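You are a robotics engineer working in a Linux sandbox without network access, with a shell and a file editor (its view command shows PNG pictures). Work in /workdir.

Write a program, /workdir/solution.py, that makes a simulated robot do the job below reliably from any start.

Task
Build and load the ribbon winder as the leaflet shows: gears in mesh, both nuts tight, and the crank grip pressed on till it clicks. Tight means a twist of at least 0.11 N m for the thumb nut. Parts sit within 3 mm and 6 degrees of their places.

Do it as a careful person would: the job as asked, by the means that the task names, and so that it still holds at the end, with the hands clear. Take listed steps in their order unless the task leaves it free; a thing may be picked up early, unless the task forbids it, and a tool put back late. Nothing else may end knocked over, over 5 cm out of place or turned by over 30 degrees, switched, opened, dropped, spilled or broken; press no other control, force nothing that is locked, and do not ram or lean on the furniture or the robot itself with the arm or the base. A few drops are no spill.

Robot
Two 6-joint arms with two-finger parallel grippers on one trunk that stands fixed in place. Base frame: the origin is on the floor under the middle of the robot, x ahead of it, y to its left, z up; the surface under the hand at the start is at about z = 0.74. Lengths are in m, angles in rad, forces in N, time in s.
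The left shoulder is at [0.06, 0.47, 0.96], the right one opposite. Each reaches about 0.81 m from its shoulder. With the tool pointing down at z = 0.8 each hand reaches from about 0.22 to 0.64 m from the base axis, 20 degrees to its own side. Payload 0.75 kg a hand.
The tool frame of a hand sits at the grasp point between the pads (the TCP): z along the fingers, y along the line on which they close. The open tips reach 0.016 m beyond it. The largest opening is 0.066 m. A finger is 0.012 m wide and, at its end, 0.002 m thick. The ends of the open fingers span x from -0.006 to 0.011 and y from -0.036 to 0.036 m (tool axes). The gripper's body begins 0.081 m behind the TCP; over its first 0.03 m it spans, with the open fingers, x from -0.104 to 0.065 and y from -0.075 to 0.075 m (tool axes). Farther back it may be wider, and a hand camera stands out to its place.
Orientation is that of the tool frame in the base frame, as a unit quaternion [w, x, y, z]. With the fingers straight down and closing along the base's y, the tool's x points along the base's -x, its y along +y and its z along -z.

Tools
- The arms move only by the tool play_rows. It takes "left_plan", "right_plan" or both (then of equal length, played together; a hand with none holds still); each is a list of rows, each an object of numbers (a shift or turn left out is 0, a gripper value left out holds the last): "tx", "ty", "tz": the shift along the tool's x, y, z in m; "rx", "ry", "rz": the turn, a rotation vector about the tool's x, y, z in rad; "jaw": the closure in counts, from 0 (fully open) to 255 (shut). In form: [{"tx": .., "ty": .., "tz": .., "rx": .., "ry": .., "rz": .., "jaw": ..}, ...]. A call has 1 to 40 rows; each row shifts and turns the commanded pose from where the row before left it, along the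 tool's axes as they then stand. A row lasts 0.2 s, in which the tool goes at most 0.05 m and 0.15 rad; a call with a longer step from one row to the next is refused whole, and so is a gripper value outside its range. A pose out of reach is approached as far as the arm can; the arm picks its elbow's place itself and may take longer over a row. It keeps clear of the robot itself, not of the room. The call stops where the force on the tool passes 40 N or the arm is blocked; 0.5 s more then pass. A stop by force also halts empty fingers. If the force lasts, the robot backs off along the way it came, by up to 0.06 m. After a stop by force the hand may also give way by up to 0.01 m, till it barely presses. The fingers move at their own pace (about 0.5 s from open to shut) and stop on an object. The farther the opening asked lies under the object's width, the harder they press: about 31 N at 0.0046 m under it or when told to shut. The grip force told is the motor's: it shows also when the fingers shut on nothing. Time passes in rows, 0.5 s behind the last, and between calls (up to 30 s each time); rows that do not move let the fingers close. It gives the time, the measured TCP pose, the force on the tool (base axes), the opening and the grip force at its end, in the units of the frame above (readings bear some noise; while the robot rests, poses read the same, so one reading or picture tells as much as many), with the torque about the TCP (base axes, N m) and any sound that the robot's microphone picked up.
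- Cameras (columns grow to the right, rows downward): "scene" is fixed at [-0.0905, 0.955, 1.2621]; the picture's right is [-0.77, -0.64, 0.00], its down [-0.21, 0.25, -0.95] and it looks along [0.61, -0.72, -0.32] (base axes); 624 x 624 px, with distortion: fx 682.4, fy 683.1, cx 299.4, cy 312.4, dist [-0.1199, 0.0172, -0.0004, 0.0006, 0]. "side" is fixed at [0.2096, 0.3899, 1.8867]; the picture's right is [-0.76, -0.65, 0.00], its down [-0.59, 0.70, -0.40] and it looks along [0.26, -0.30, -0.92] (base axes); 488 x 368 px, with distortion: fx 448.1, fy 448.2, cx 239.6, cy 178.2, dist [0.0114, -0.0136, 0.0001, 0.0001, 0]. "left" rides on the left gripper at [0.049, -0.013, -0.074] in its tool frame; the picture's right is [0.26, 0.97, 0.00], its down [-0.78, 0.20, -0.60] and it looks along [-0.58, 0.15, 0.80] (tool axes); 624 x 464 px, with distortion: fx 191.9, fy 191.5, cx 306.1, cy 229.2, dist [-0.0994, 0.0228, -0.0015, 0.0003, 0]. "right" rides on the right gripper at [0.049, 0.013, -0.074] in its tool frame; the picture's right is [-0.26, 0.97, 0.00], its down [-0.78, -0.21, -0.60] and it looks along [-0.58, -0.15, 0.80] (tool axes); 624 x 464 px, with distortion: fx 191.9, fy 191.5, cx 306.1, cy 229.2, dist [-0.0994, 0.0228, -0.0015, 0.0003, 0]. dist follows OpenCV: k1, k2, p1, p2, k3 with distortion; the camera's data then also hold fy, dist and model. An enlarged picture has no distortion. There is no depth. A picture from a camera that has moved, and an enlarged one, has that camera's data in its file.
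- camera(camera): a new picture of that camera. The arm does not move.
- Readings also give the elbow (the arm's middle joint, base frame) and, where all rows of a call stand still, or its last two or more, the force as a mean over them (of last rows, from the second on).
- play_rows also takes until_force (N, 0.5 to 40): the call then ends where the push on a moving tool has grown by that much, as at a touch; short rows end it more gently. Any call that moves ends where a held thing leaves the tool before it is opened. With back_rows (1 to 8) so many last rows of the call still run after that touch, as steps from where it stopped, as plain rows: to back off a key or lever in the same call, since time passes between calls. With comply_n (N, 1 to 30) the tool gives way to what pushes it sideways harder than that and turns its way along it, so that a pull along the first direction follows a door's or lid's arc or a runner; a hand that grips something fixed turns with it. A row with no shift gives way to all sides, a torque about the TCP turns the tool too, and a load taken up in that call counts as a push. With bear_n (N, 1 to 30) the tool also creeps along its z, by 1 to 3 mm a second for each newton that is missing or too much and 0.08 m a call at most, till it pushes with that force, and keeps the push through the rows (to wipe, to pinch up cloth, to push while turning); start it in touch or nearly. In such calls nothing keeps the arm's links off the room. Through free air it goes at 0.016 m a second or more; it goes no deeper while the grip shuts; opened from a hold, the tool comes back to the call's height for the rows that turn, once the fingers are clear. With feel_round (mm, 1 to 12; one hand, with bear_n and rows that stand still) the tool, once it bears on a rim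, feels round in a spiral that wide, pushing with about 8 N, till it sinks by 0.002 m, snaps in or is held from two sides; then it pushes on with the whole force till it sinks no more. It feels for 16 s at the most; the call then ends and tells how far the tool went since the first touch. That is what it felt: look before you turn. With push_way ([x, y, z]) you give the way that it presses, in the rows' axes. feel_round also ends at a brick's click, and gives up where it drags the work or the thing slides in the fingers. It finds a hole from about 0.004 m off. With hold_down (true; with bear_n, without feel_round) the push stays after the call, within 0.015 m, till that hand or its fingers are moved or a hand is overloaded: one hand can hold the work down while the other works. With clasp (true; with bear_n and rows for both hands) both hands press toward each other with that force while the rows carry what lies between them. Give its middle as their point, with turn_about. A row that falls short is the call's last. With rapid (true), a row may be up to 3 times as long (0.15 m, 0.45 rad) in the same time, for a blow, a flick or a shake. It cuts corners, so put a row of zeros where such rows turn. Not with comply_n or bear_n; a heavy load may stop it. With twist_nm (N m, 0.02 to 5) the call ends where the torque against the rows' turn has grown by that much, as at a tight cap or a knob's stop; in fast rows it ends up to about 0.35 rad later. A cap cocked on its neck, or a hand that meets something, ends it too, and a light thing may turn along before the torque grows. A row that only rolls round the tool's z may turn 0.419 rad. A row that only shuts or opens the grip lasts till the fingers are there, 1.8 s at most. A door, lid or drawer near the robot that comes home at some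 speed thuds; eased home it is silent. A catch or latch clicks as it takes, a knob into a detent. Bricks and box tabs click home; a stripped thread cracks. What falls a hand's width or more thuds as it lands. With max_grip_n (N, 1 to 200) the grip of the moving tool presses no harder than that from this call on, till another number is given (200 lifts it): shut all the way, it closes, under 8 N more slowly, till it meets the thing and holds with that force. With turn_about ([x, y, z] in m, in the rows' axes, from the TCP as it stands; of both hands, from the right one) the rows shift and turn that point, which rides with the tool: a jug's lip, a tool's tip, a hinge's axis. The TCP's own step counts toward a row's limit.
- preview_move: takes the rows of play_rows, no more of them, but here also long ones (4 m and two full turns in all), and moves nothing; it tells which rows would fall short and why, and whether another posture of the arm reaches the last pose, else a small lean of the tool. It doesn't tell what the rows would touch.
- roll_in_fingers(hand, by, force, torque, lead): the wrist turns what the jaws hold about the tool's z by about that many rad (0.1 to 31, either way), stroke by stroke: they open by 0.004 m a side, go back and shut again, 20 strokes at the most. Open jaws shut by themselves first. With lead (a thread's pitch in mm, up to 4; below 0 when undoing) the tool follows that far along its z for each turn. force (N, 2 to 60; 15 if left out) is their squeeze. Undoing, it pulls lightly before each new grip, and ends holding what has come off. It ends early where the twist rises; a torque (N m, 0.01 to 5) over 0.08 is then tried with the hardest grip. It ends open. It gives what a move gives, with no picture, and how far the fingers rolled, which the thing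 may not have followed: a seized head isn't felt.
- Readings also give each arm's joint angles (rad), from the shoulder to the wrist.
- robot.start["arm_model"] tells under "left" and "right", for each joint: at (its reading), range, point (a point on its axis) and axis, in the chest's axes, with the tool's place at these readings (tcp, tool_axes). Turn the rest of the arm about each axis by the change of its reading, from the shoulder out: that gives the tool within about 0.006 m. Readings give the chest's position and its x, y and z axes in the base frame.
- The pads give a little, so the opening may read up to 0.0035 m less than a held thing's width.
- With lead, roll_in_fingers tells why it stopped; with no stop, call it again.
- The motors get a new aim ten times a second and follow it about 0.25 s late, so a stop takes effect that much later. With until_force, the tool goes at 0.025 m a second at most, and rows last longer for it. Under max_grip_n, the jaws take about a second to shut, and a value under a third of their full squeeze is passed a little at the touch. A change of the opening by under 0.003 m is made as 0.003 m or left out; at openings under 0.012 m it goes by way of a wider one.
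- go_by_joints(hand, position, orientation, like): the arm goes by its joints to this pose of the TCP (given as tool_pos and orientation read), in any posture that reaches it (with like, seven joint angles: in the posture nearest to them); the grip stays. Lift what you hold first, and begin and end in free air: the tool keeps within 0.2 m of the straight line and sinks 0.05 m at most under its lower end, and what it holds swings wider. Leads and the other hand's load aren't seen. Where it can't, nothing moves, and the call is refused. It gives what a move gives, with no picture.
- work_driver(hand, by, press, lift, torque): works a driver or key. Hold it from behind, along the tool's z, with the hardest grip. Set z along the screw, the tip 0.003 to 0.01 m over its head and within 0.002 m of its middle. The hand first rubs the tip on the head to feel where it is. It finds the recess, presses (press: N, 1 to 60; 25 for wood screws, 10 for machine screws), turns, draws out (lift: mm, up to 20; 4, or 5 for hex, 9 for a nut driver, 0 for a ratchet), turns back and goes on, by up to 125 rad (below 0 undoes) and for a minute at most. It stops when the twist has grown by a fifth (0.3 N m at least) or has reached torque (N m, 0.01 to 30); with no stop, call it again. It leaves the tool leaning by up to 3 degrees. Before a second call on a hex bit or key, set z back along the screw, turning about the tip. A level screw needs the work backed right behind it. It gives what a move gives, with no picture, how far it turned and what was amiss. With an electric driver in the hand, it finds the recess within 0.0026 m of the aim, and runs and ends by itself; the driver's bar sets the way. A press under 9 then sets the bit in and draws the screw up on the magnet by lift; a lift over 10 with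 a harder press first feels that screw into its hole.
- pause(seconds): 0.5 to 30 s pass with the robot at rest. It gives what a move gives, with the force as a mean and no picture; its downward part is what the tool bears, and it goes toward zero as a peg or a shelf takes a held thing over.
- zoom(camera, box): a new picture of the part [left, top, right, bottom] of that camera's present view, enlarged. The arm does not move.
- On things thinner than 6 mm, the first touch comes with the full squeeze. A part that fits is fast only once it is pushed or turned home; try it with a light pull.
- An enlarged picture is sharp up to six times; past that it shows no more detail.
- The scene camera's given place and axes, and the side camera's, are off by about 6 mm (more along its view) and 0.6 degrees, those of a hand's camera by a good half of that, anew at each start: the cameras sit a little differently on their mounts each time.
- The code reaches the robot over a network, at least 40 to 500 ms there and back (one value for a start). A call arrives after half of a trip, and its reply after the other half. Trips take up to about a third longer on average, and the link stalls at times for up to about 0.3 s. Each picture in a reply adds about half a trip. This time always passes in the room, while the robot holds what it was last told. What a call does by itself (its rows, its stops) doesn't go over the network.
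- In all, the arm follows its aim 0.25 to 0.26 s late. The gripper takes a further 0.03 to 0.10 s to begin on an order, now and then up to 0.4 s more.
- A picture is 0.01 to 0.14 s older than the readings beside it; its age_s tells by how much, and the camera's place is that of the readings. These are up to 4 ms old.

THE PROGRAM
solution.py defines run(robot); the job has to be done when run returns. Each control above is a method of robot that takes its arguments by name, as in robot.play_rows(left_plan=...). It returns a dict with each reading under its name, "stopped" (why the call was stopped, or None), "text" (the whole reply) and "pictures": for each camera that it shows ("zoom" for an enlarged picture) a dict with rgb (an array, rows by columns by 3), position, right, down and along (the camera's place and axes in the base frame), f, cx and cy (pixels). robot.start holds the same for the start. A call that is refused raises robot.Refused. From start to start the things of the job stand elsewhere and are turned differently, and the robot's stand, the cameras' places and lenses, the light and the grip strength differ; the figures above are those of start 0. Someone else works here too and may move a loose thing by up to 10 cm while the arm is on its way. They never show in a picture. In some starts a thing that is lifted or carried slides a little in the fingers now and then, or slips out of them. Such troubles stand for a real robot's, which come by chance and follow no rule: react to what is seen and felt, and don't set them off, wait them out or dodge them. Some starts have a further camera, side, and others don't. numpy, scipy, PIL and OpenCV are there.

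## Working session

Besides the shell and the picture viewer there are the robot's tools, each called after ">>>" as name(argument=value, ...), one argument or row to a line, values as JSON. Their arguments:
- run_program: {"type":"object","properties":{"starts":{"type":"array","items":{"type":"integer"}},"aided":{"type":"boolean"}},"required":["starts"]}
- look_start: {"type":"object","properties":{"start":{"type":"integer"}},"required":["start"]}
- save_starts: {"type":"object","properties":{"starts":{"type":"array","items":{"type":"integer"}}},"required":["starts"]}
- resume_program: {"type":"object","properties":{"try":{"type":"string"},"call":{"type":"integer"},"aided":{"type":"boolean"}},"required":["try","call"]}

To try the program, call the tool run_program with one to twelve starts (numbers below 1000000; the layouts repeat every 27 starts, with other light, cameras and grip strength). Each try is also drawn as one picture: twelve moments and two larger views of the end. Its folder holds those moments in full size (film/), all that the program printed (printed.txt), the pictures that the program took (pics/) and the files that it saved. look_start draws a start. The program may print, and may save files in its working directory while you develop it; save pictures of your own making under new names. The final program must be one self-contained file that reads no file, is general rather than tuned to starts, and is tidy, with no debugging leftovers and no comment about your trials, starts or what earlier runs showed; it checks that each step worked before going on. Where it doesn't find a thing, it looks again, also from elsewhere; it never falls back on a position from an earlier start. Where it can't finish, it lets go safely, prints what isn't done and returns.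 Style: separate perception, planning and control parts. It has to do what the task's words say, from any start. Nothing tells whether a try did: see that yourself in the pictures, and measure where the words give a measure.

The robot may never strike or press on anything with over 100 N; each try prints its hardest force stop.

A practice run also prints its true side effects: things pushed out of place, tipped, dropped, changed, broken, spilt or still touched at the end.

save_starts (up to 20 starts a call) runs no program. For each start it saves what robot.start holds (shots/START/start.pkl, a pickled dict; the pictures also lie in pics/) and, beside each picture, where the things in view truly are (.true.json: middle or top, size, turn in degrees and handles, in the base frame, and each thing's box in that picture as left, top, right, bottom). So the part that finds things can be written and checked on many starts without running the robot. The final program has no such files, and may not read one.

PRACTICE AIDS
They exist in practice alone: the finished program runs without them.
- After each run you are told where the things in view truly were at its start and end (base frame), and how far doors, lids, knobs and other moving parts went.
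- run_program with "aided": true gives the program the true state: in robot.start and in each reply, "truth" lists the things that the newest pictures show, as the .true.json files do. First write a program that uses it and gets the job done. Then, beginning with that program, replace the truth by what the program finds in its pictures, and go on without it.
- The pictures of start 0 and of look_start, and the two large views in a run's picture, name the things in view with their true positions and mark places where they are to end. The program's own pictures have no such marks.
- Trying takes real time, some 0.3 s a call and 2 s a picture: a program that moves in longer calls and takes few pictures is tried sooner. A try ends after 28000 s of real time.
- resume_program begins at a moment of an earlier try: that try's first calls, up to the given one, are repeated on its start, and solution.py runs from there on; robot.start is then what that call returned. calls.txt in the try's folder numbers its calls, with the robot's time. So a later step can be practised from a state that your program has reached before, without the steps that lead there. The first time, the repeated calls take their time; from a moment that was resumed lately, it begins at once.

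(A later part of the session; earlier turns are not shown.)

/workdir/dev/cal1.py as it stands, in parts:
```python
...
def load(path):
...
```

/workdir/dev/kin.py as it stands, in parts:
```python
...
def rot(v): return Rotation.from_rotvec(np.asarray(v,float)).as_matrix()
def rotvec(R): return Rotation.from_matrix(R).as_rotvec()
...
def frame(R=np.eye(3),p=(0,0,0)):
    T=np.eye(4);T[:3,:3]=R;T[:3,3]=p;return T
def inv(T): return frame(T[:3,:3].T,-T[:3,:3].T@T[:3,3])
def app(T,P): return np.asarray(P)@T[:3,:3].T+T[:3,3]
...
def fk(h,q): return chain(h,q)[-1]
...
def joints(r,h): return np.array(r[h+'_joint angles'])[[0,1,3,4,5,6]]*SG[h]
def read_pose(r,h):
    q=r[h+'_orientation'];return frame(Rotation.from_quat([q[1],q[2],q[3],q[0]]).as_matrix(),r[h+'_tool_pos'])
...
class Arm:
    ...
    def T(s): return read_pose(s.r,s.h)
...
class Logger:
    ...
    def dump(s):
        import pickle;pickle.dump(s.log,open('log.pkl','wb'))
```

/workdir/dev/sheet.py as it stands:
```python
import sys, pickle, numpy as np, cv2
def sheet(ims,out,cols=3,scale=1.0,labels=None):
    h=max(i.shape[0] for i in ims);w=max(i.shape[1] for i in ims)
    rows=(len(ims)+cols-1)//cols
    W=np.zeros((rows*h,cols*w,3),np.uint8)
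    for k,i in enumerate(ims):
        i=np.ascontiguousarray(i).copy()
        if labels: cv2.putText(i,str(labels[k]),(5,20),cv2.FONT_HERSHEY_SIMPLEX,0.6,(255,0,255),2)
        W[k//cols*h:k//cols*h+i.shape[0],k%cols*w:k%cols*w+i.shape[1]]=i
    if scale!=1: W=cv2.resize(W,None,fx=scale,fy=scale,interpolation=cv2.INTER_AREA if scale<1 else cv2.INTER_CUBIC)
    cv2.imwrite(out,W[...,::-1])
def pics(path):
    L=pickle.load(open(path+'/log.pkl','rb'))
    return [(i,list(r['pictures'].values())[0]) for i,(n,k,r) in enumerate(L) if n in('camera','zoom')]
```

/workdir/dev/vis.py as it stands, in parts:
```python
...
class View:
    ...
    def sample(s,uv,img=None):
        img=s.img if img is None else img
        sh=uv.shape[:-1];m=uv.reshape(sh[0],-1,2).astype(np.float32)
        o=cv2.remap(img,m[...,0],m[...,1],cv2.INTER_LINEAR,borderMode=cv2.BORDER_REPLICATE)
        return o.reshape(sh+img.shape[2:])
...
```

View /tmp/a.png

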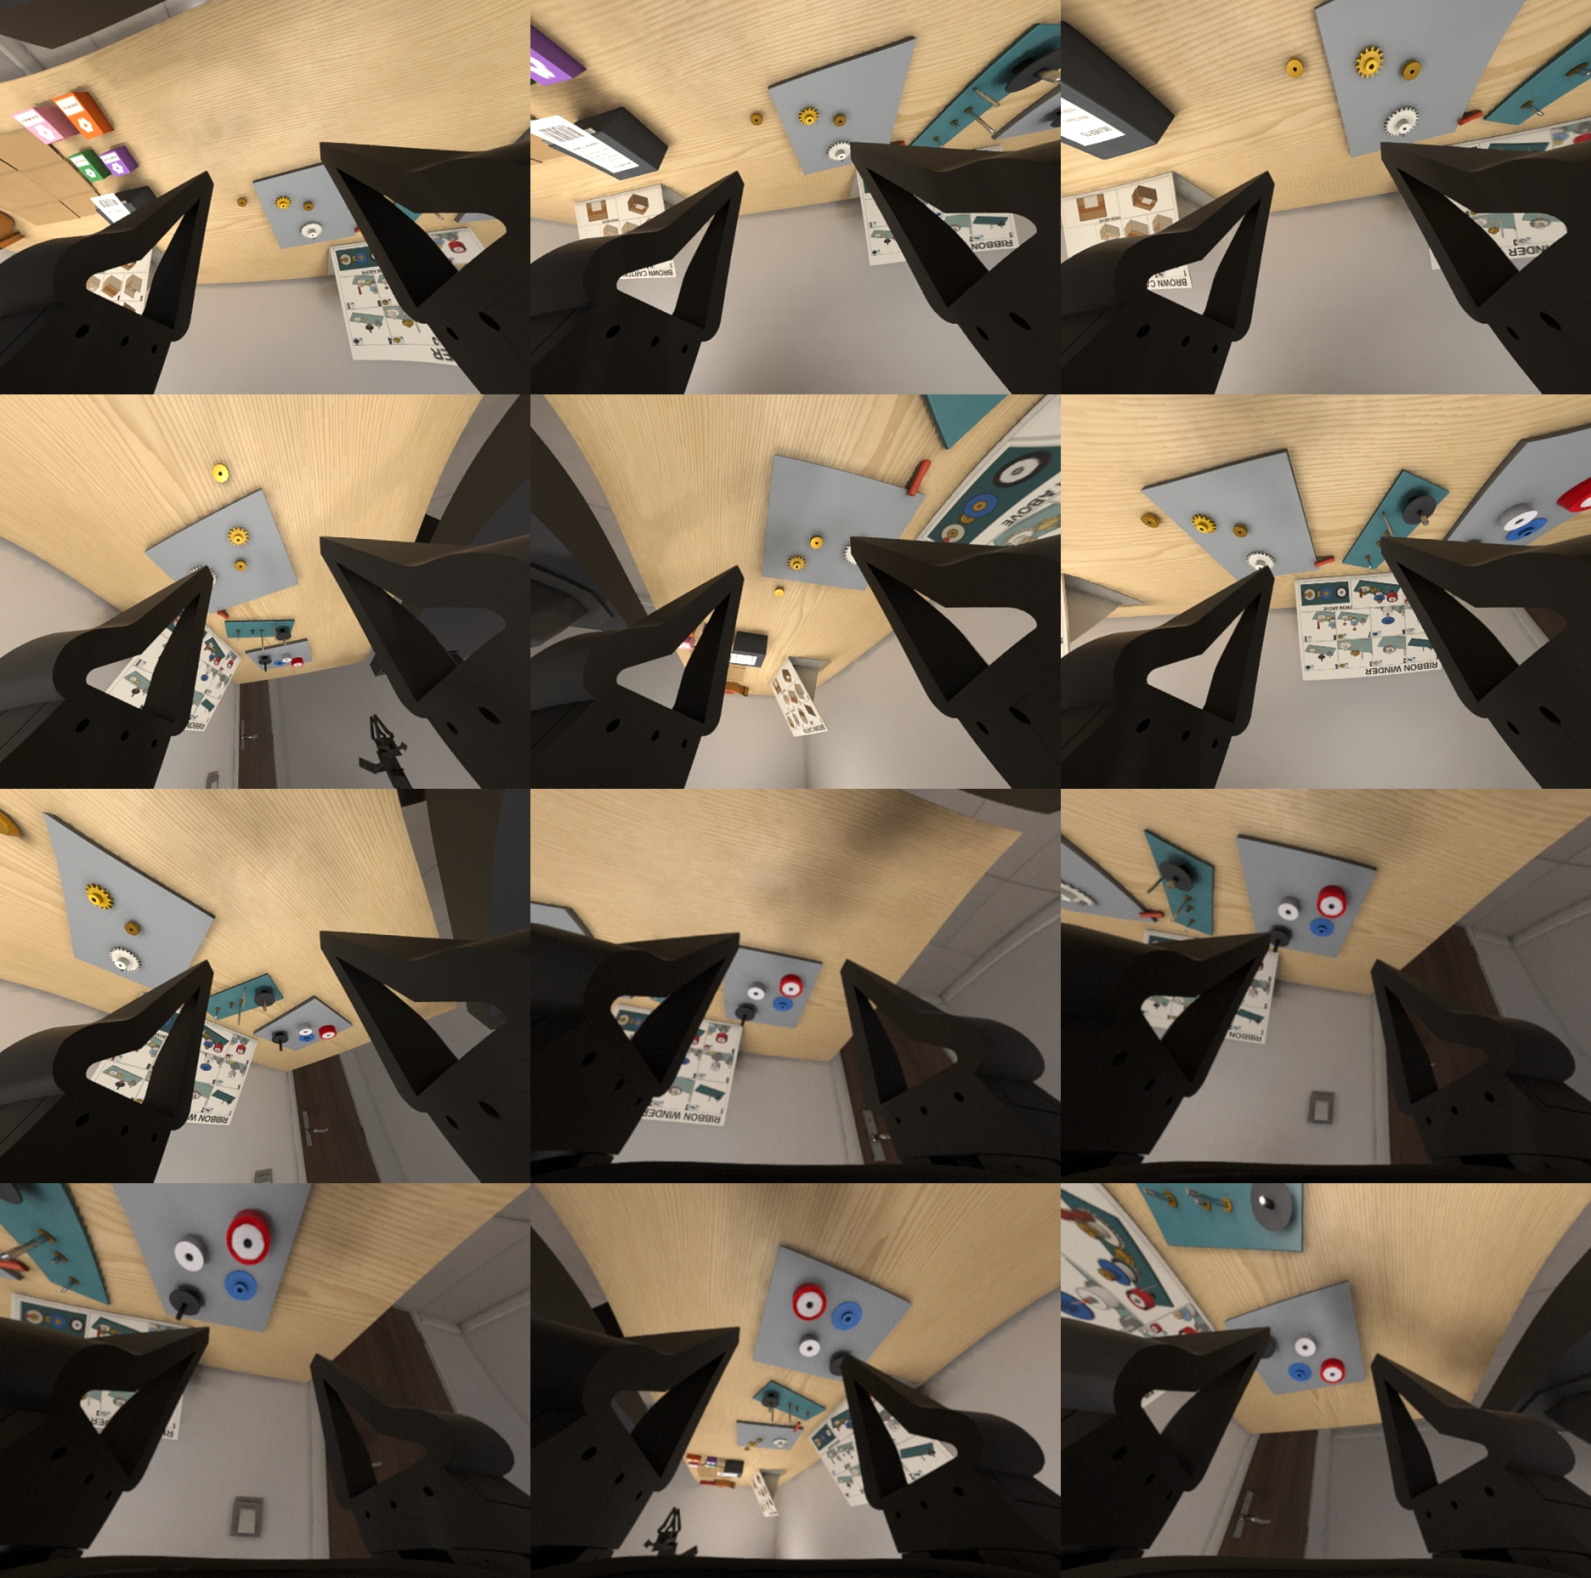

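View /tmp/b.png

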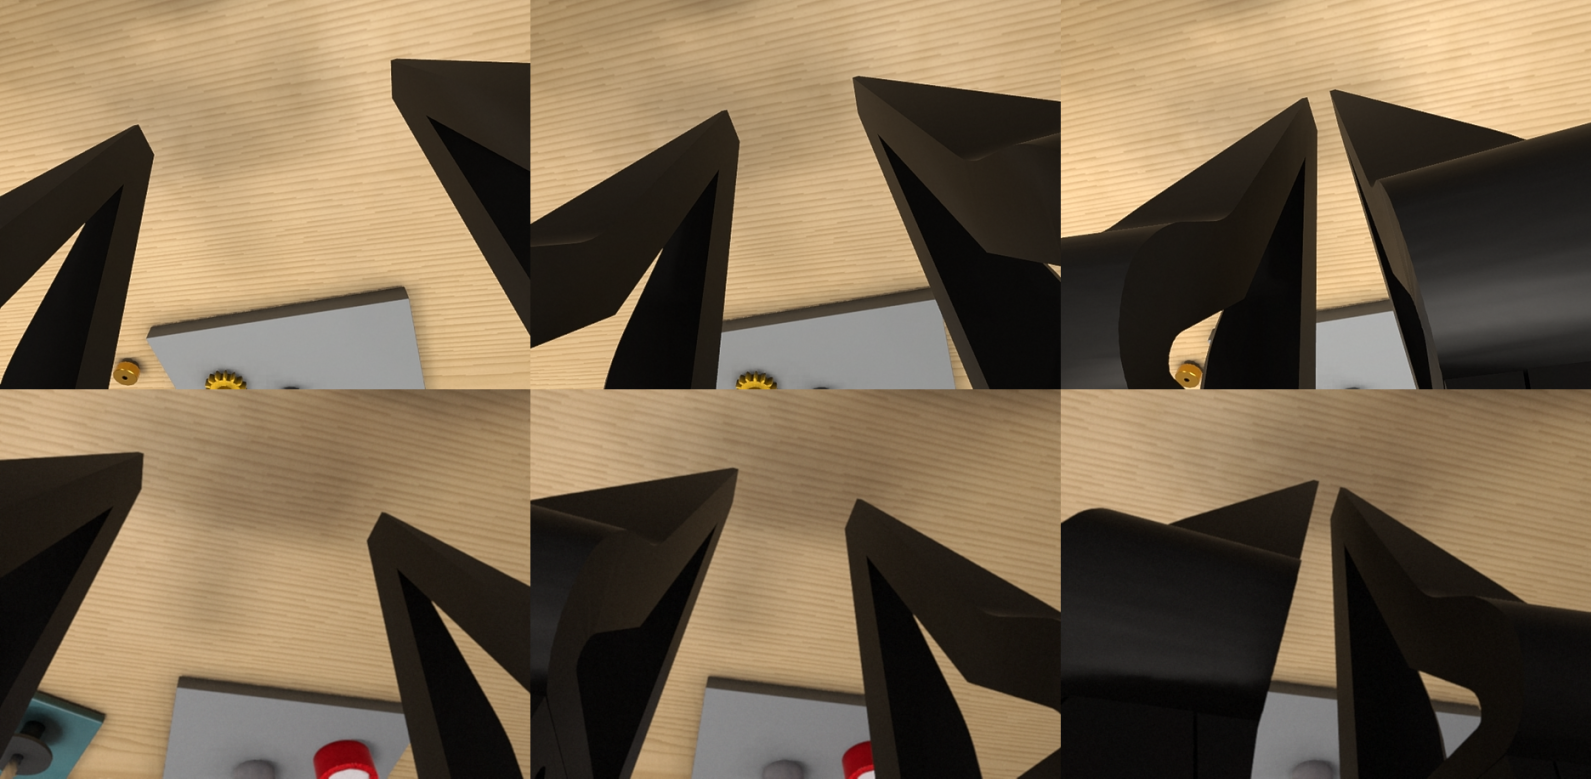

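```bash
cd /workdir; cat > /tmp/s.py <<'E'
import sys; sys.path.insert(0,'/workdir/dev')
from sheet import *; from vis import *
np.set_printoptions(suppress=True,linewidth=170,precision=5)
for st in (0,2,3):
    L=pickle.load(open('runs/007_start%d/log.pkl'%st,'rb'))
    S=L[0][2]
    print(st,S['chest position'],S['chest axes'],{k:v for k,v in S['arm_model']['right'].items() if k in('at','point','tcp')})
    for h in('left','right'):
        p=S['pictures'][h];print(h,{k:v for k,v in p.items() if k!='rgb'})
        print((inv(read_pose(S,h))@View(p).T)[:3].ravel())
L=pickle.load(open('runs/007_start0/log.pkl','rb'))
k=0
for i,(n,a,r) in enumerate(L):
    if n=='zoom':
        p=r['pictures']['zoom']; h=a['camera']
        print({k:v for k,v in p.items() if k!='rgb'},p['rgb'].shape,L[i-2][2][h+'_finger_gap'])
        print((inv(read_pose(L[i-2][2],h))@View(p).T)[:3].ravel());k+=1
        if k>2:break
print(L[3][2]['text'] if L[3][2] else L[2][2]['text'])
print(list(L[2][2].keys()))
E
python /tmp/s.py
```

```text
0 [-0.0001, 0.0, 0.9601] [[1.0, 0.0, 0.0], [0.0, 1.0, 0.0], [0.0, 0.0, 1.0]] {'at': [0.87266, 0.09948, 0.0, 1.43798, 0.00105, 1.61583, 0.86987], 'point': [[0.06, -0.47, -0.048], [0.06, -0.47, 0.0], [0.06, -0.47, 0.0], [0.1172, -0.4018, 0.2926], [0.2457, -0.2487, 0.2993], [0.31, -0.1721, 0.3026], [0.3091, -0.173, 0.1978]], 'tcp': [0.3084, -0.1737, 0.1029]}
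left {'position': array([0.2846, 0.7005, 1.1224]), 'right': array([-0.2556,  0.9667, -0.0166]), 'down': array([0.7927, 0.2194, 0.5687]), 'along': array([ 0.5534,  0.1322, -0.8224]), 'f': 191.9, 'cx': 306.1, 'cy': 229.2, 'fy': 191.5, 'dist': array([-0.0994,  0.0228, -0.0015,  0.0003,  0.    ]), 'model': 'radial', 'age_s': 0.038}
[ 0.25536 -0.77643 -0.57614  0.04939  0.96685  0.20542  0.1517  -0.01359  0.00056 -0.59578  0.80315 -0.07394]
right {'position': array([ 0.2602, -0.1615,  1.1372]), 'right': array([ 0.2546,  0.967 , -0.0108]), 'down': array([ 0.7808, -0.199 ,  0.5922]), 'along': array([ 0.5705, -0.1591, -0.8057]), 'f': 191.9, 'cx': 306.1, 'cy': 229.2, 'fy': 191.5, 'dist': array([-0.0994,  0.0228, -0.0015,  0.0003,  0.    ]), 'model': 'radial', 'age_s': 0.047}
[-0.25655 -0.77687 -0.57503  0.04862  0.96653 -0.2053  -0.15387  0.0116   0.00148 -0.59526  0.80353 -0.0742 ]
2 [0.0003, -0.0, 0.9599] [[1.0, 0.0004, 0.0], [-0.0004, 1.0, 0.0], [0.0, 0.0, 1.0]] {'at': [0.91106, 0.32306, 0.0, 1.1589, 0.00035, 1.6736, 0.90775], 'point': [[0.06, -0.47, -0.0481], [0.06, -0.47, 0.0], [0.06, -0.47, 0.0], [0.153, -0.3501, 0.2656], [0.2751, -0.1927, 0.2833], [0.3361, -0.114, 0.2922], [0.3352, -0.1151, 0.1874]], 'tcp': [0.3344, -0.1162, 0.0925]}
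left {'position': array([0.3197, 0.1885, 1.0934]), 'right': array([-0.2562,  0.9666,  0.0095]), 'down': array([0.7814, 0.2012, 0.5908]), 'along': array([ 0.5692,  0.1588, -0.8068]), 'f': 191.9, 'cx': 306.1, 'cy': 229.2, 'fy': 191.5, 'dist': array([-0.0994,  0.0228, -0.0015,  0.0003,  0.    ]), 'model': 'radial', 'age_s': 0.091}
[ 0.25619 -0.77658 -0.57558  0.04789  0.96663  0.20598  0.15234 -0.01181  0.00025 -0.5954   0.80343 -0.07412]
right {'position': array([ 0.2854, -0.1018,  1.1267]), 'right': array([ 0.2528,  0.9674, -0.0138]), 'down': array([ 0.7814, -0.1957,  0.5926]), 'along': array([ 0.5706, -0.1606, -0.8054]), 'f': 191.9, 'cx': 306.1, 'cy': 229.2, 'fy': 191.5, 'dist': array([-0.0994,  0.0228, -0.0015,  0.0003,  0.    ]), 'model': 'radial', 'age_s': 0.114}
[-0.25672 -0.77581 -0.57638  0.04964  0.96648 -0.20477 -0.15485  0.01356  0.00211 -0.59682  0.80238 -0.07394]
3 [-0.0002, 0.0, 0.9601] [[1.0, 0.0004, 0.0], [-0.0004, 1.0, 0.0], [0.0, 0.0, 1.0]] {'at': [0.7203, 0.17593, 0.0, 1.46102, -0.00017, 1.5146, 0.71768], 'point': [[0.06, -0.47, -0.0481], [0.06, -0.47, 0.0], [0.06, -0.47, 0.0], [0.1435, -0.3967, 0.285], [0.2935, -0.2651, 0.2717], [0.3685, -0.1993, 0.2651], [0.3678, -0.2, 0.1604]], 'tcp': [0.3671, -0.2006, 0.0654]}
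left {'position': array([0.2943, 0.0777, 1.1088]), 'right': array([-0.2555,  0.9667,  0.0128]), 'down': array([0.7817, 0.1987, 0.5912]), 'along': array([ 0.569 ,  0.161 , -0.8065]), 'f': 191.9, 'cx': 306.1, 'cy': 229.2, 'fy': 191.5, 'dist': array([-0.0994,  0.0228, -0.0015,  0.0003,  0.    ]), 'model': 'radial', 'age_s': 0.037}
[ 0.25744 -0.77653 -0.57509  0.04867  0.96629  0.20741  0.15251 -0.0118   0.00085 -0.59497  0.80375 -0.07426]
right {'position': array([ 0.3183, -0.1866,  1.0996]), 'right': array([ 0.2533,  0.9673, -0.0091]), 'down': array([ 0.7806, -0.1988,  0.5925]), 'along': array([ 0.5714, -0.1572, -0.8055]), 'f': 191.9, 'cx': 306.1, 'cy': 229.2, 'fy': 191.5, 'dist': array([-0.0994,  0.0228, -0.0015,  0.0003,  0.    ]), 'model': 'radial', 'age_s': 0.031}
[-0.25526 -0.77665 -0.57589  0.04922  0.96687 -0.20513 -0.15191  0.01341 -0.00015 -0.59559  0.80329 -0.07402]
{'position': array([ 0.2392, -0.1876,  0.9764]), 'right': array([ 0.2501,  0.966 , -0.0658]), 'down': array([ 0.8829, -0.1996,  0.4251]), 'along': array([ 0.3976, -0.1644, -0.9027]), 'f': 423.7, 'cx': 302.2, 'cy': 210.1, 'age_s': 0.025} (458, 624, 3) 0.066
[-0.25707 -0.7761  -0.57583  0.04872  0.96639 -0.20576 -0.15412  0.01205  0.00113 -0.59609  0.80291 -0.07438]
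{'position': array([ 0.2389, -0.1876,  0.9766]), 'right': array([ 0.2509,  0.9658, -0.0648]), 'down': array([ 0.8831, -0.2009,  0.4239]), 'along': array([ 0.3965, -0.1635, -0.9034]), 'f': 423.7, 'cx': 302.2, 'cy': 210.1, 'age_s': 0.054} (458, 624, 3) 0.033
[-0.25784 -0.77539 -0.57645  0.0487   0.96619 -0.20607 -0.15497  0.01191  0.00138 -0.59691  0.8023  -0.07399]
{'position': array([ 0.2389, -0.1873,  0.9764]), 'right': array([ 0.2511,  0.9657, -0.0652]), 'down': array([ 0.8825, -0.2008,  0.4253]), 'along': array([ 0.3977, -0.1643, -0.9026]), 'f': 423.7, 'cx': 302.2, 'cy': 210.1, 'age_s': 0.03} (458, 624, 3) 0.006
[-0.25797 -0.77571 -0.57595  0.0482   0.96615 -0.20693 -0.15404  0.01206  0.00031 -0.5962   0.80284 -0.07388]
time_s: 4.1
left_tool_pos: [0.3016, 0.4491, 1.0182]
left_orientation: [-0.005, -0.001, 1.0, 0.006]
left_wrist_force: [4.7, 0.3, 2.5]
left_mean force: [5.89, 0.59, 1.93]
left_ft_torque: [-0.05, 0.17, 0.01]
left_finger_gap: 0.066
left_gripper_force: 0.2
left_joint angles: [0.096, -0.368, 0.0, 2.084, -0.012, 1.438, 0.099]
left_elbow: [0.008, 0.475, 1.261]
right_tool_pos: [0.3412, -0.2992, 0.9959]
right_orientation: [-0.01, 0.0, 1.0, -0.004]
right_wrist_force: [6.5, 4.7, 0.6]
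right_mean force: [6.4, 3.75, 1.3]
right_ft_torque: [-0.08, 0.14, -0.05]
right_finger_gap: 0.066
right_gripper_force: 0.1
right_joint angles: [0.543, -0.063, 0.0, 1.861, 0.005, 1.365, 0.543]
right_elbow: [0.095, -0.4491, 1.2629]
right joints allow a turn about the tool's z of: [2.443, -3.491]
chest position: [-0.0001, 0.0, 0.9601]
chest axes: [[1.0, 0.0, 0.0], [0.0, 1.0, 0.0], [0.0, 0.0, 1.0]]
['stopped', 'text', 'time_s', 'left_tool_pos', 'left_orientation', 'left_wrist_force', 'left_mean force', 'left_ft_torque', 'left_finger_gap', 'left_gripper_force', 'left_joint angles', 'left_elbow', 'right_tool_pos', 'right_orientation', 'right_wrist_force', 'right_mean force', 'right_ft_torque', 'right_finger_gap', 'right_gripper_force', 'right_joint angles', 'right_elbow', "right joints allow a turn about the tool's z of", 'chest position', 'chest axes', 'truth', 'pictures']
```

```bash
cd /workdir; cat > dev/fing.py <<'E'
import sys,glob; sys.path.insert(0,'/workdir/dev')
from sheet import *; from vis import *
from scipy.optimize import least_squares
from scipy.spatial import cKDTree
np.set_printoptions(suppress=True,linewidth=170,precision=3)
obs=[];mounts=[]
for path in sorted(glob.glob('runs/007_*')):
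    L=pickle.load(open(path+'/log.pkl','rb'))
    for h in('left','right'):
        Ms=[inv(frame(fk(h,joints(L[i-2][2],h))[:3,:3],L[i-2][2][h+'_tool_pos']))@View(list(r['pictures'].values())[0]).T for i,(n,a,r) in enumerate(L) if n in('zoom','camera') and a['camera']==h]
        M=np.mean(Ms,0);U,_,V=np.linalg.svd(M[:3,:3]);M[:3,:3]=U@V
        print(path,h,M[:3,3]*1000,np.std([m[:3,3] for m in Ms],0)*1000,np.degrees(np.std([rotvec(m[:3,:3]@M[:3,:3].T) for m in Ms],0)),M[:3,2])
        k=0
        for i,(n,a,r) in enumerate(L):
            if n=='zoom' and a['camera']==h:
                v=View(r['pictures']['zoom']);g=cv2.GaussianBlur(v.img.max(2),(0,0),0.8)
                bg=np.median(g[:50]);m=(g>0.6*bg).astype(np.uint8)
                lab=cv2.connectedComponents(m,connectivity=4)[1];m=(lab==np.bincount(lab[:10].ravel())[1:].argmax()+1).astype(np.uint8)
                c=max(cv2.findContours(m,cv2.RETR_EXTERNAL,cv2.CHAIN_APPROX_NONE)[0],key=len)[:,0].astype(float)
                c=c[(c[:,0]>3)&(c[:,0]<620)&(c[:,1]>3)&(c[:,1]<330)]
                gx=cv2.Sobel(g,cv2.CV_32F,1,0);gy=cv2.Sobel(g,cv2.CV_32F,0,1);ii=c.astype(int)
                nn=np.c_[gx[ii[:,1],ii[:,0]],gy[ii[:,1],ii[:,0]]];nn/=np.linalg.norm(nn,axis=1)[:,None]+1e-9
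                s=np.arange(-4,4.01,.25);pr=v.sample(c[:,None]+nn[:,None]*s[:,None],g);d=np.maximum(np.gradient(pr,axis=1),0)**2
                c=c+nn*((d*s).sum(1)/(d.sum(1)+1e-9))[:,None]
                obs.append(dict(v=v,c=c,n=nn,tree=cKDTree(c),m=len(mounts),k=k,h=h,gap=L[i-2][2][h+'_finger_gap']));k+=1
        mounts.append(M)
print([o['gap'] for o in obs[:12]])
# model: OT(x,y,dx,dy) IT IB ; zt
m0=np.array([6,2,.3,.35, 6,0,.3,.08, -6,0,-.3,.08, 0,0,0.])
def segs(m,o):
    g=[66,33+m[13],6.3+m[14]][o['k']]/2;out=[]
    for sg in(1,-1):
        near=(sg>0)==(o['h']=='right')
        def ridge(a,t): return np.c_[a[0]+a[2]*t,sg*(g+a[1]+a[3]*t),16-t]
        out.append(ridge(m[0:4],np.linspace(2,16,8)))
        if near and o['k']==2: out.append(ridge(m[4:8],np.linspace(2,20,8)))
        else:
            out.append(ridge(m[8:12],np.linspace(3,30,8)))
            A=ridge(m[4:8],np.zeros(1));B=ridge(m[8:12],np.zeros(1));A[:,2]+=m[12]*0
            out.append(A+(B-A)*np.linspace(.2,.8,8)[:,None])
    return np.vstack(out)/1000
N=len(mounts);x=np.r_[m0,np.zeros(6*N)]
def cam(x,i): a=x[15+6*i:21+6*i];return mounts[i]@frame(rot(a[:3]/1000),a[3:]/1000)
def proj(x,o): return o['v'].proj(app(inv(cam(x,o['m'])),segs(x[:15],o)))
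from scipy.sparse import lil_matrix
for it,sc in enumerate((10,10,8,6,4,3,2,1,1,.5,.5,.3)):
    idx=[o['tree'].query(proj(x,o))[1] for o in obs]
    def res(x): return np.r_[np.concatenate([((proj(x,o)-o['c'][i])*o['n'][i]).sum(1)*(1 if it>3 or o['k']<2 else 0) for o,i in zip(obs,idx)]),x[15:]*np.tile([1/6,1/6,1/6,1/3,1/3,1/6],N)*sc*.5,(x[:15]-m0)*np.array([.1,.1,1,1]*3+[1,1,1])*sc*.3]
    S=lil_matrix((len(res(x)),len(x)));r=0
    for o,i in zip(obs,idx): S[r:r+len(i),:15]=1;S[r:r+len(i),15+6*o['m']:21+6*o['m']]=1;r+=len(i)
    for j in range(6*N): S[r+j,15+j]=1
    for j in range(15): S[r+6*N+j,j]=1
    s=least_squares(res,x,jac_sparsity=S,loss='soft_l1',f_scale=sc,max_nfev=8,x_scale='jac');x=s.x
    print(sc,np.median(np.abs(s.fun)),x[:15])
X=x[15:].reshape(-1,6);print(X,X.mean(0),X.std(0))
ims=[]
for o in obs[:6]:
    im=o['v'].rgb.copy()
    for u in proj(x,o): cv2.circle(im,(int(round(u[0])),int(round(u[1]))),1,(255,0,255),-1)
    ims.append(im[:330])
sheet(ims,'/tmp/a.png',3,0.8);pickle.dump((x,mounts),open('/tmp/fing.pkl','wb'))
E
time python dev/fing.py
```

```text
runs/007_start0 left [ 49.268 -13.492 -74.093] [0.526 0.534 0.305] [0.039 0.06  0.041] [-0.577  0.152  0.802]
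runs/007_start0 right [ 48.698  12.158 -74.05 ] [0.683 0.299 0.16 ] [0.069 0.044 0.139] [-0.577 -0.154  0.802]
runs/007_start1 left [ 49.146 -12.233 -74.146] [0.536 0.481 0.233] [0.061 0.055 0.04 ] [-0.577  0.154  0.802]
runs/007_start1 right [ 48.108  12.592 -72.35 ] [0.346 0.429 0.288] [0.038 0.041 0.048] [-0.578 -0.152  0.802]
runs/007_start10 left [ 48.264 -13.435 -73.898] [0.316 0.411 0.192] [0.075 0.063 0.044] [-0.577  0.153  0.802]
runs/007_start10 right [ 48.107  12.902 -73.965] [0.478 0.31  0.19 ] [0.05  0.056 0.048] [-0.577 -0.154  0.802]
runs/007_start2 left [ 48.335 -11.855 -73.982] [0.584 0.283 0.251] [0.039 0.054 0.039] [-0.577  0.153  0.802]
runs/007_start2 right [ 49.126  13.475 -74.237] [0.493 0.264 0.27 ] [0.049 0.063 0.048] [-0.577 -0.154  0.802]
runs/007_start3 left [ 48.662 -12.059 -74.233] [0.569 0.321 0.173] [0.048 0.057 0.048] [-0.577  0.154  0.802]
runs/007_start3 right [ 49.074  13.361 -74.114] [0.34  0.385 0.275] [0.043 0.046 0.035] [-0.577 -0.153  0.802]
runs/007_start4 left [ 49.053 -13.449 -73.978] [0.403 0.319 0.217] [0.03  0.025 0.059] [-0.578  0.153  0.801]
runs/007_start4 right [ 48.518  12.425 -74.107] [0.306 0.163 0.132] [0.044 0.044 0.04 ] [-0.578 -0.153  0.802]
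runs/007_start5 left [ 48.199 -12.106 -73.968] [0.591 0.342 0.286] [0.027 0.075 0.058] [-0.577  0.153  0.802]
runs/007_start5 right [ 48.857  13.592 -74.098] [0.477 0.316 0.214] [0.046 0.056 0.034] [-0.577 -0.153  0.802]
runs/007_start7 left [ 47.851 -13.025 -73.978] [0.287 0.621 0.314] [0.062 0.088 0.042] [-0.576  0.153  0.803]
runs/007_start7 right [ 48.103  13.235 -74.015] [0.235 0.423 0.184] [0.083 0.058 0.027] [-0.576 -0.153  0.803]
runs/007_start8 left [ 49.312 -12.184 -74.083] [0.517 0.549 0.286] [0.084 0.062 0.052] [-0.576  0.153  0.803]
runs/007_start8 right [ 49.403  12.94  -74.123] [0.412 0.469 0.24 ] [0.081 0.028 0.052] [-0.576 -0.152  0.803]
runs/007_start9 left [ 49.026 -13.456 -74.063] [0.389 0.285 0.193] [0.071 0.076 0.037] [-0.577  0.154  0.802]
runs/007_start9 right [ 48.54   12.335 -74.081] [0.339 0.265 0.203] [0.044 0.055 0.026] [-0.577 -0.152  0.802]
[0.066, 0.033, 0.006, 0.066, 0.033, 0.006, 0.0659, 0.0331, 0.0059, 0.0659, 0.0331, 0.0059]
10 0.7268685595762907 [ 9.555 -3.016  0.32   0.102  7.682 -1.957  0.3    0.08  -0.293 -2.285 -0.354  0.11   0.     2.116  0.   ]
10 0.20520325392845798 [ 9.104  0.056  0.364 -0.012  8.208  0.187  0.3    0.08  -0.997  0.034 -0.331  0.089  0.    -0.054  0.   ]
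8 0.16979203958703434 [ 9.079  0.543  0.362 -0.044  8.34   0.317  0.3    0.08  -1.021  0.175 -0.331  0.088  0.    -0.23   0.   ]
6 0.17551594086879374 [ 9.099  0.896  0.364 -0.047  8.231  0.636  0.3    0.08  -1.07   0.493 -0.327  0.086  0.    -0.537  0.   ]
4 0.5103568129441967 [ 9.763  3.324  0.35   0.02   9.804  3.089  0.165  0.08  -1.401  3.09  -0.316  0.085  0.    -3.291 -5.399]
3 0.3931825260823092 [10.477  4.936  0.347  0.039 10.711  4.67   0.106  0.08  -1.063  4.598 -0.318  0.085  0.    -4.738 -8.347]
2 0.2923046042798485 [ 12.026   7.446   0.339   0.071  12.116   7.134   0.106   0.091  -0.191   6.998  -0.325   0.087   0.     -7.062 -13.034]
1 0.24729615520207748 [ 14.468  10.286   0.327   0.097  14.082   9.976   0.162   0.106   1.443   9.798  -0.344   0.092   0.     -9.869 -18.379]
1 0.23338103558849443 [ 15.104  11.203   0.328   0.098  14.251  10.86    0.209   0.109   1.816  10.688  -0.344   0.092   0.    -10.756 -20.021]
0.5 0.2038929651247323 [ 18.677  14.157   0.315   0.094  17.532  13.754   0.218   0.11    4.539  13.566  -0.365   0.096   0.    -13.689 -25.314]
0.5 0.20044833156049446 [ 20.797  17.181   0.32    0.089  19.404  16.716   0.23    0.11    5.75   16.532  -0.363   0.095   0.    -16.654 -30.719]
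0.3 0.1782104066697113 [ 25.012  21.597   0.3     0.079  23.611  21.058   0.2     0.107   8.789  20.823  -0.4     0.099   0.    -21.003 -38.602]
[[ 41.508  17.807   1.504   2.311   8.696 -73.818]
 [ 32.449 -14.566  -6.933  -1.881   9.033 -71.513]
 [ 39.107  10.722   3.779  -3.192   6.955 -69.14 ]
 [ 57.07  -15.842   5.977   1.75    7.445 -85.152]
 [ 42.855  13.875  -5.191  -2.816   6.899 -70.853]
 [ 52.435 -18.308 -12.833  -3.652  10.093 -81.936]
 [ 36.807  11.369  11.178  -1.929   9.519 -68.787]
 [ 30.071 -15.883  -0.266  -4.267   7.426 -59.904]
 [ 55.227  12.003   1.761  -5.178   2.77  -67.335]
 [ 29.442 -11.668   4.825   4.998  10.087 -70.462]
 [ 35.084  15.306   3.77    3.374   5.584 -66.448]
 [ 45.991  -9.567  -1.324   1.58    3.534 -69.762]
 [ 37.737   6.575   0.522  -2.076   7.076 -71.669]
 [ 49.634 -11.915  -3.663   1.075   5.542 -74.755]
 [ 37.651  16.185   2.884  -1.321   7.309 -77.517]
 [ 42.495  -8.921   0.888   5.041   5.282 -63.499]
 [ 52.568   9.452   5.137   1.257   3.943 -72.174]
 [ 28.946  -4.819  -2.857   5.068   7.904 -65.17 ]
 [ 47.765  11.843   7.284  -1.504  10.236 -73.06 ]
 [ 37.625 -19.267  -4.269  -2.602   0.921 -63.271]] [ 41.623  -0.281   0.609  -0.198   6.813 -70.811] [ 8.454 13.341  5.388  3.155  2.518  5.948]
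real	0m40.246s
user	0m39.580s
sys	0m0.483s
```

```bash
cd /workdir; cat > /tmp/s.py <<'E'
import sys,glob; sys.path.insert(0,'/workdir/dev')
from sheet import *; from vis import *
np.set_printoptions(suppress=True,linewidth=170,precision=2)
for path in ('runs/007_start0','runs/007_start2'):
    L=pickle.load(open(path+'/log.pkl','rb'))
    for h in('right',):
        for i,(n,a,r) in enumerate(L):
            if n in('zoom','camera') and a['camera']==h:
                R=L[i-2][2];F=fk(h,joints(R,h));C=View(list(r['pictures'].values())[0]).T
                print((np.array(R[h+'_tool_pos'])-F[:3,3])*1000,(inv(F)@C)[:3,3]*1000,np.degrees(rotvec(F[:3,:3].T@read_pose(R,h)[:3,:3])),R['chest position'],R['chest axes'][0])
E
python /tmp/s.py
sed -i 's/g=\[66,33+m\[13\],6.3+m\[14\]\]\[o\[.k.\]\]\/2/g=o["gap"]*500/; s/(1 if it>3 or o\[.k.\]<2 else 0)/(1 if o["k"]<2 else 0)/' dev/fing.py; python dev/fing.py | tail -34
```

```text
[ 0.02 -0.04 -0.05] [ 48.65  11.8  -74.13] [ 0.06 -0.05 -0.06] [-0.0001, 0.0, 0.9601] [1.0, 0.0, 0.0]
[-0.18 -0.49 -0.24] [ 48.7   11.52 -73.84] [ 0.03 -0.03  0.15] [-0.0001, 0.0, 0.9601] [1.0, 0.0, 0.0]
[-0.1  -0.22  0.5 ] [ 48.09  11.65 -74.44] [-0.07 -0.16  0.08] [-0.0001, 0.0, 0.9601] [1.0, 0.0, 0.0]
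[-0.69 -0.29 -0.03] [ 49.89  13.39 -74.3 ] [-0.06 -0.14  0.16] [-0.0001, 0.0, 0.9601] [1.0, 0.0, 0.0]
[ 0.08 -0.7   0.41] [ 46.97  12.37 -74.25] [-0.01 -0.09  0.08] [-0.0001, 0.0, 0.9601] [1.0, 0.0, 0.0]
[-0.28 -0.16  0.63] [ 48.58  11.8  -74.67] [-0.1  -0.07  0.09] [-0.0001, 0.0, 0.9601] [1.0, 0.0, 0.0]
[-0.3  -0.2  -0.07] [ 50.57  12.47 -74.06] [-0.04  0.06 -0.04] [-0.0001, 0.0, 0.9601] [1.0, 0.0, 0.0]
[-0.17 -0.35 -0.04] [ 48.92  11.72 -74.28] [-0.07 -0.05  0.14] [-0.0001, 0.0, 0.9601] [1.0, 0.0, 0.0]
[-0.16 -0.69 -0.32] [ 48.79  11.34 -73.62] [ 0.05 -0.01  0.06] [-0.0001, 0.0, 0.9601] [1.0, 0.0, 0.0]
[ 0.02 -0.6   0.35] [ 48.31  11.51 -74.17] [ 0.06 -0.04 -0.02] [-0.0001, 0.0, 0.9601] [1.0, 0.0, 0.0]
[-0.49  0.23 -0.4 ] [ 49.87  13.46 -74.08] [-0.01  0.05 -0.  ] [0.0003, -0.0, 0.9599] [1.0, 0.0, 0.0]
[-0.43 -0.09 -0.54] [ 49.72  13.41 -74.09] [0.   0.02 0.03] [0.0003, -0.0, 0.9599] [1.0, 0.0, 0.0]
[-0.47  0.49 -0.24] [ 49.78  13.97 -74.48] [-0.07  0.01  0.12] [0.0003, -0.0, 0.9599] [1.0, 0.0, 0.0]
[-0.49 -0.06 -0.24] [ 48.02  14.23 -73.93] [-0.13 -0.14  0.1 ] [0.0003, -0.0, 0.9599] [1.0, 0.0, 0.0]
[-0.24 -0.54 -0.19] [ 48.98  12.48 -73.99] [0.12 0.01 0.17] [0.0003, -0.0, 0.9599] [1.0, 0.0, 0.0]
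[-0.21 -0.32 -0.25] [ 49.41  13.62 -74.49] [-0.03  0.04  0.01] [0.0003, -0.0, 0.9599] [1.0, 0.0, 0.0]
[-0.39  0.3   0.74] [ 48.53  14.26 -74.56] [-0.07 -0.22 -0.04] [0.0003, -0.0, 0.9599] [1.0, 0.0, 0.0]
[ 0.09 -0.26  0.21] [ 49.45  13.12 -74.39] [ 0.02 -0.09  0.01] [0.0003, -0.0, 0.9599] [1.0, 0.0, 0.0]
[ 0.14 -0.08 -0.  ] [ 49.28  13.31 -74.28] [ 0.05 -0.08  0.01] [0.0003, -0.0, 0.9599] [1.0, 0.0, 0.0]
[ 0.58 -0.23  0.13] [ 49.16  13.13 -73.99] [ 0.02 -0.19  0.03] [0.0003, -0.0, 0.9599] [1.0, 0.0, 0.0]
runs/007_start9 right [ 48.54   12.335 -74.081] [0.339 0.265 0.203] [0.044 0.055 0.026] [-0.577 -0.152  0.802]
[0.066, 0.033, 0.006, 0.066, 0.033, 0.006, 0.0659, 0.0331, 0.0059, 0.0659, 0.0331, 0.0059]
10 0.7241057061644709 [ 9.755 -1.253  0.313  0.122  7.591 -0.167  0.3    0.08  -1.014 -0.337 -0.383  0.122  0.     0.     0.   ]
10 0.2109772884081781 [ 9.071  0.006  0.368 -0.013  7.919  0.138  0.3    0.08  -0.956 -0.015 -0.331  0.088  0.     0.     0.   ]
8 0.17734726930030645 [ 9.061  0.302  0.362 -0.043  8.082  0.1    0.3    0.08  -0.965 -0.042 -0.33   0.087  0.     0.     0.   ]
6 0.18842667728241566 [ 9.06   0.346  0.364 -0.045  7.984  0.109  0.3    0.08  -0.93  -0.038 -0.328  0.086  0.     0.     0.   ]
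4 0.19221774583634638 [ 9.086  0.398  0.364 -0.047  7.703  0.121  0.3    0.08  -0.889 -0.03  -0.326  0.085  0.     0.     0.   ]
3 0.1977756589655345 [ 9.095  0.458  0.364 -0.05   7.371  0.141  0.3    0.08  -0.886 -0.009 -0.32   0.083  0.     0.     0.   ]
2 0.19925889524707896 [ 9.132  0.477  0.363 -0.05   6.969  0.135  0.3    0.08  -0.841 -0.015 -0.323  0.084  0.     0.     0.   ]
1 0.17898009587666996 [ 9.22   0.468  0.36  -0.047  6.292  0.109  0.3    0.08  -0.766 -0.029 -0.329  0.086  0.     0.     0.   ]
1 0.17227524872820815 [ 9.241  0.471  0.36  -0.047  5.728  0.098  0.3    0.08  -0.746 -0.033 -0.33   0.087  0.     0.     0.   ]
0.5 0.14694451995770524 [ 9.38   0.428  0.356 -0.043  5.344  0.071  0.3    0.08  -0.618 -0.049 -0.337  0.089  0.     0.     0.   ]
0.5 0.14182388815819483 [ 9.479  0.423  0.354 -0.042  4.904  0.056  0.3    0.08  -0.512 -0.058 -0.342  0.09   0.     0.     0.   ]
0.3 0.12348443290872993 [ 9.587  0.39   0.351 -0.039  4.568  0.036  0.3    0.08  -0.409 -0.065 -0.345  0.09   0.     0.     0.   ]
[[  4.418  16.155  -7.454   0.39    1.106  -2.555]
 [  0.389 -11.391   0.536   0.261   1.556  -1.367]
 [  5.488   5.367  -3.851  -3.137   0.277   0.292]
 [ 12.123  -4.453  14.438   1.305  -0.68  -10.505]
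 [ 10.748   5.755 -11.944  -2.036   0.26   -0.904]
 [ 16.165 -12.457  -3.535  -1.495   1.513  -7.811]
 [  0.839   9.075   3.303  -2.673   1.376   0.2  ]
 [  0.099  -4.627   5.972  -2.444   1.159   6.044]
 [ 17.623   0.662  -5.141  -3.793  -2.711   1.213]
 [  4.89   -2.578  10.631   3.378   3.135  -0.553]
 [  3.656  11.954  -4.235   1.147  -0.222   2.144]
 [  9.148  -3.114   7.347   1.89   -2.268  -0.035]
 [  6.662   2.545  -6.442  -2.532   0.332  -1.545]
 [  8.076  -3.815   4.881   0.979  -1.367  -3.249]
 [  2.972   8.064  -4.702  -1.232   0.061  -5.239]
 [  9.342   1.816   8.221   3.261  -0.687   3.4  ]
 [ 11.36    7.244  -4.989  -0.806  -2.135  -1.532]
 [  2.2     3.437   3.416   3.698   1.791   2.765]
 [ 15.333   6.143  -0.118  -1.582   2.438  -2.217]
 [  6.219 -16.653   4.291  -0.231  -3.088   3.743]] [ 7.387  0.956  0.531 -0.283  0.092 -0.886] [5.137 8.19  6.695 2.199 1.698 3.8  ]
```

View /tmp/a.png

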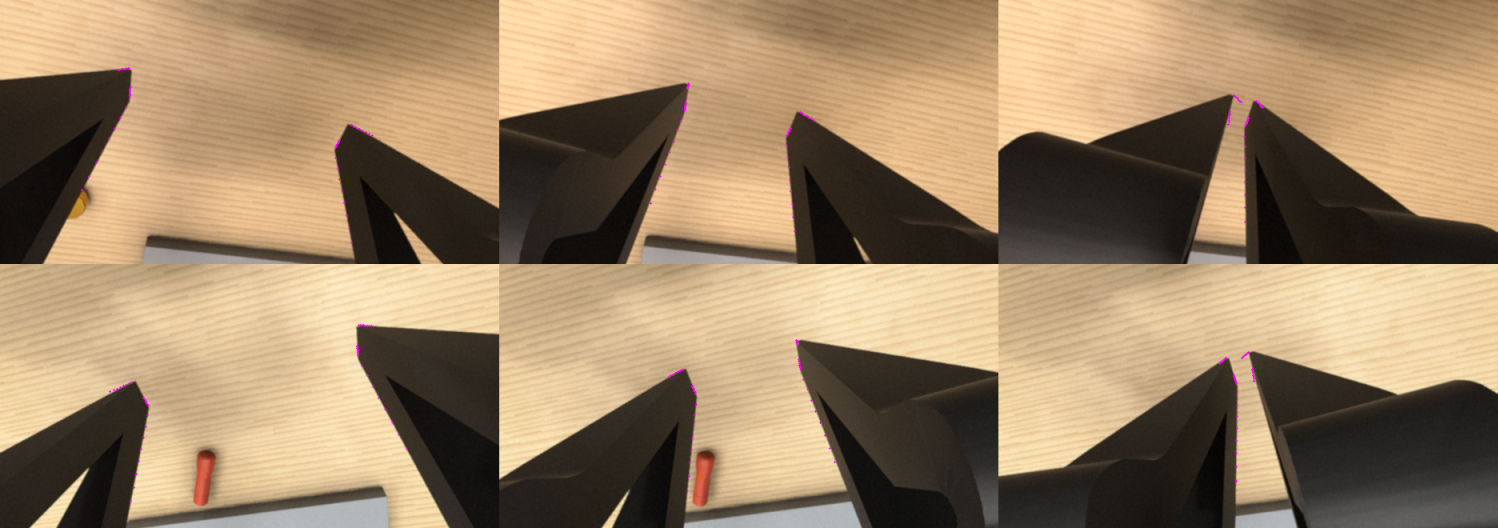

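```bash
cd /workdir; python - <<'E'
s=open('dev/fing.py').read()
a=s.index('# model: OT')
s=s[:a].replace("        print(path,h,M","        if 0:print(path,h,M")+'''
x,_=pickle.load(open('/tmp/fing.pkl','rb'));N=len(mounts)
def cam(x,i): a=x[15+6*i:21+6*i];return mounts[i]@frame(rot(a[:3]/1000),a[3:]/1000)
def lines(m,o,sg):
    g=o['gap']*500
    def ridge(a,t): return np.array([a[0]+a[2]*t,sg*(g+a[1]+a[3]*t),16-t])
    IT=[m[4],m[9],m[6],m[11]]
    return np.array([[ridge(m[0:4],0),ridge(m[0:4],30)],[ridge(IT,0),ridge(m[8:12],0)],[ridge(m[8:12],0),ridge(m[8:12],30)],[ridge(IT,0),ridge(IT,25)]])/1000
x[:15]=[9.5,1.5,.3,.3,9.5,0,.3,0,-.7,0,-.33,.087,0,0,0];m0=x[:15].copy()
def uv(x,o,sg): return o['v'].proj(app(inv(cam(x,o['m'])),lines(x[:15],o,sg)))
def dist(l,c):
    d=l[1]-l[0];L=np.linalg.norm(d);d/=L;return (c-l[0])@np.array([-d[1],d[0]]),(c-l[0])@d,L
A=[]
for o in obs:
    for sg in(1,-1):
        l=uv(x,o,sg);c=o['c'];near=(sg>0)==(o['h']=='right');ap=l[1,0]
        r=np.linalg.norm(c-ap,axis=1);sel=(r>12)&(r<(100 if o['k']<2 else 70))&((c[:,0]-ap[0])*sg>10)&(o['n'][:,1]<-0.6)
        A.append((o,sg,0,c[sel][::4]))
        for j in((3,) if near and o['k']==2 else (1,2)):
            e,t,L=dist(l[j],c);sel=(abs(e)<(8 if j==3 else 3))&(t>5)&(t<(L-5 if j<3 else 60))&(o['n'][:,0]*sg<0)
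            A.append((o,sg,j,c[sel][::2 if j==1 else 5]))
def res(x): return np.r_[np.concatenate([dist(uv(x,o,sg)[j],c)[0] for o,sg,j,c in A]),x[15:]*np.tile([1/6,1/6,1/6,1/3,1/3,1/6],N)*.7,(x[:15]-m0)*np.array([.1,.1,1,1]*3+[1,1,1])*.3]
from scipy.sparse import lil_matrix
S=lil_matrix((len(res(x)),len(x)));r=0
for o,sg,j,c in A: S[r:r+len(c),:12]=1;S[r:r+len(c),15+6*o['m']:21+6*o['m']]=1;r+=len(c)
for j in range(6*N): S[r+j,15+j]=1
for j in range(15): S[r+6*N+j,j]=1
from scipy.optimize._numdiff import approx_derivative,group_columns
G=group_columns(S)
for it in range(12):
    f=res(x);J=approx_derivative(res,x,sparsity=(S,G),method='2-point',abs_step=1e-4).toarray();w=1/(1+(f/max(.3,5/(1+it*it)))**2);w[r:]=1
    x=x-np.linalg.solve(J.T@(J*w[:,None]),J.T@(w*f));print(np.median(abs(f[:r])),x[:12])
for j in range(4):
  for k in range(3):
    e=[dist(uv(x,o,sg)[j],c)[0] for o,sg,jj,c in A if jj==j and o['k']==k]
    if e: print(j,k,np.median(abs(np.concatenate(e))))
X=x[15:].reshape(-1,6);print(X[:6],X[::2].mean(0),X[1::2].mean(0),X.std(0))
pickle.dump((x,mounts),open('/tmp/fing2.pkl','wb'))
'''
open('dev/fing2.py','w').write(s)
E
python dev/fing2.py
```

```text
[0.066, 0.033, 0.006, 0.066, 0.033, 0.006, 0.0659, 0.0331, 0.0059, 0.0659, 0.0331, 0.0059]
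0.4881847222293533 [ 8.454  1.897  0.228  0.411  8.18   0.     0.249  0.    -1.378 -0.045 -0.343  0.094]
0.22479121034441008 [ 8.449  1.805  0.202  0.442  8.175  0.     0.159  0.    -1.412 -0.055 -0.35   0.097]
0.10823055203342144 [ 8.524  1.817  0.2    0.443  8.476  0.     0.08   0.    -1.334 -0.061 -0.355  0.098]
0.09966397783026208 [ 8.559  1.822  0.199  0.443  8.673  0.     0.042  0.    -1.297 -0.064 -0.357  0.099]
0.09680751922904943 [ 8.573  1.824  0.199  0.443  8.843  0.     0.006  0.    -1.283 -0.066 -0.357  0.099]
0.09331607022384583 [ 8.575  1.825  0.199  0.443  8.982  0.    -0.029  0.    -1.281 -0.067 -0.358  0.1  ]
0.09298484774302584 [ 8.576  1.825  0.199  0.443  9.082  0.    -0.058  0.    -1.28  -0.067 -0.358  0.1  ]
0.09246021407826768 [ 8.576  1.825  0.199  0.443  9.144  0.    -0.078  0.    -1.28  -0.067 -0.358  0.1  ]
0.09215802443896345 [ 8.576  1.825  0.199  0.443  9.178  0.    -0.092  0.    -1.279 -0.067 -0.358  0.1  ]
0.09224201661778272 [ 8.576  1.825  0.199  0.443  9.196  0.    -0.101  0.    -1.279 -0.067 -0.358  0.1  ]
0.09219269277085496 [ 8.576  1.825  0.199  0.443  9.205  0.    -0.107  0.    -1.279 -0.068 -0.358  0.1  ]
0.09222411044118581 [ 8.576  1.825  0.199  0.443  9.21   0.    -0.111  0.    -1.279 -0.068 -0.358  0.1  ]
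0 0 0.09184730992733714
0 1 0.085700252985105
0 2 0.17551070371942035
1 0 0.08829865032665954
1 1 0.09292172528653035
1 2 0.057154084581425374
2 0 0.07456246774401729
2 1 0.09375549087518026
2 2 0.11789786158942439
3 2 0.38684474586336776
[[-2.265  4.084 -2.666  1.474  0.832 -2.072]
 [-3.192 -1.262 -3.602 -0.589  1.691 -0.815]
 [-1.066  0.738  1.514 -2.889  0.079  0.86 ]
 [ 0.204 -1.13   9.169  1.11  -1.749 -9.848]
 [ 3.455  2.697 -7.682 -1.945  0.004 -0.382]
 [ 6.395 -2.136 -7.563 -2.44   0.852 -7.258]] [ 0.864  0.506  0.408 -1.129 -0.2   -0.507] [-1.046  0.02   1.055  0.708 -0.279 -0.211] [3.647 2.556 4.258 2.246 1.939 3.793]
```

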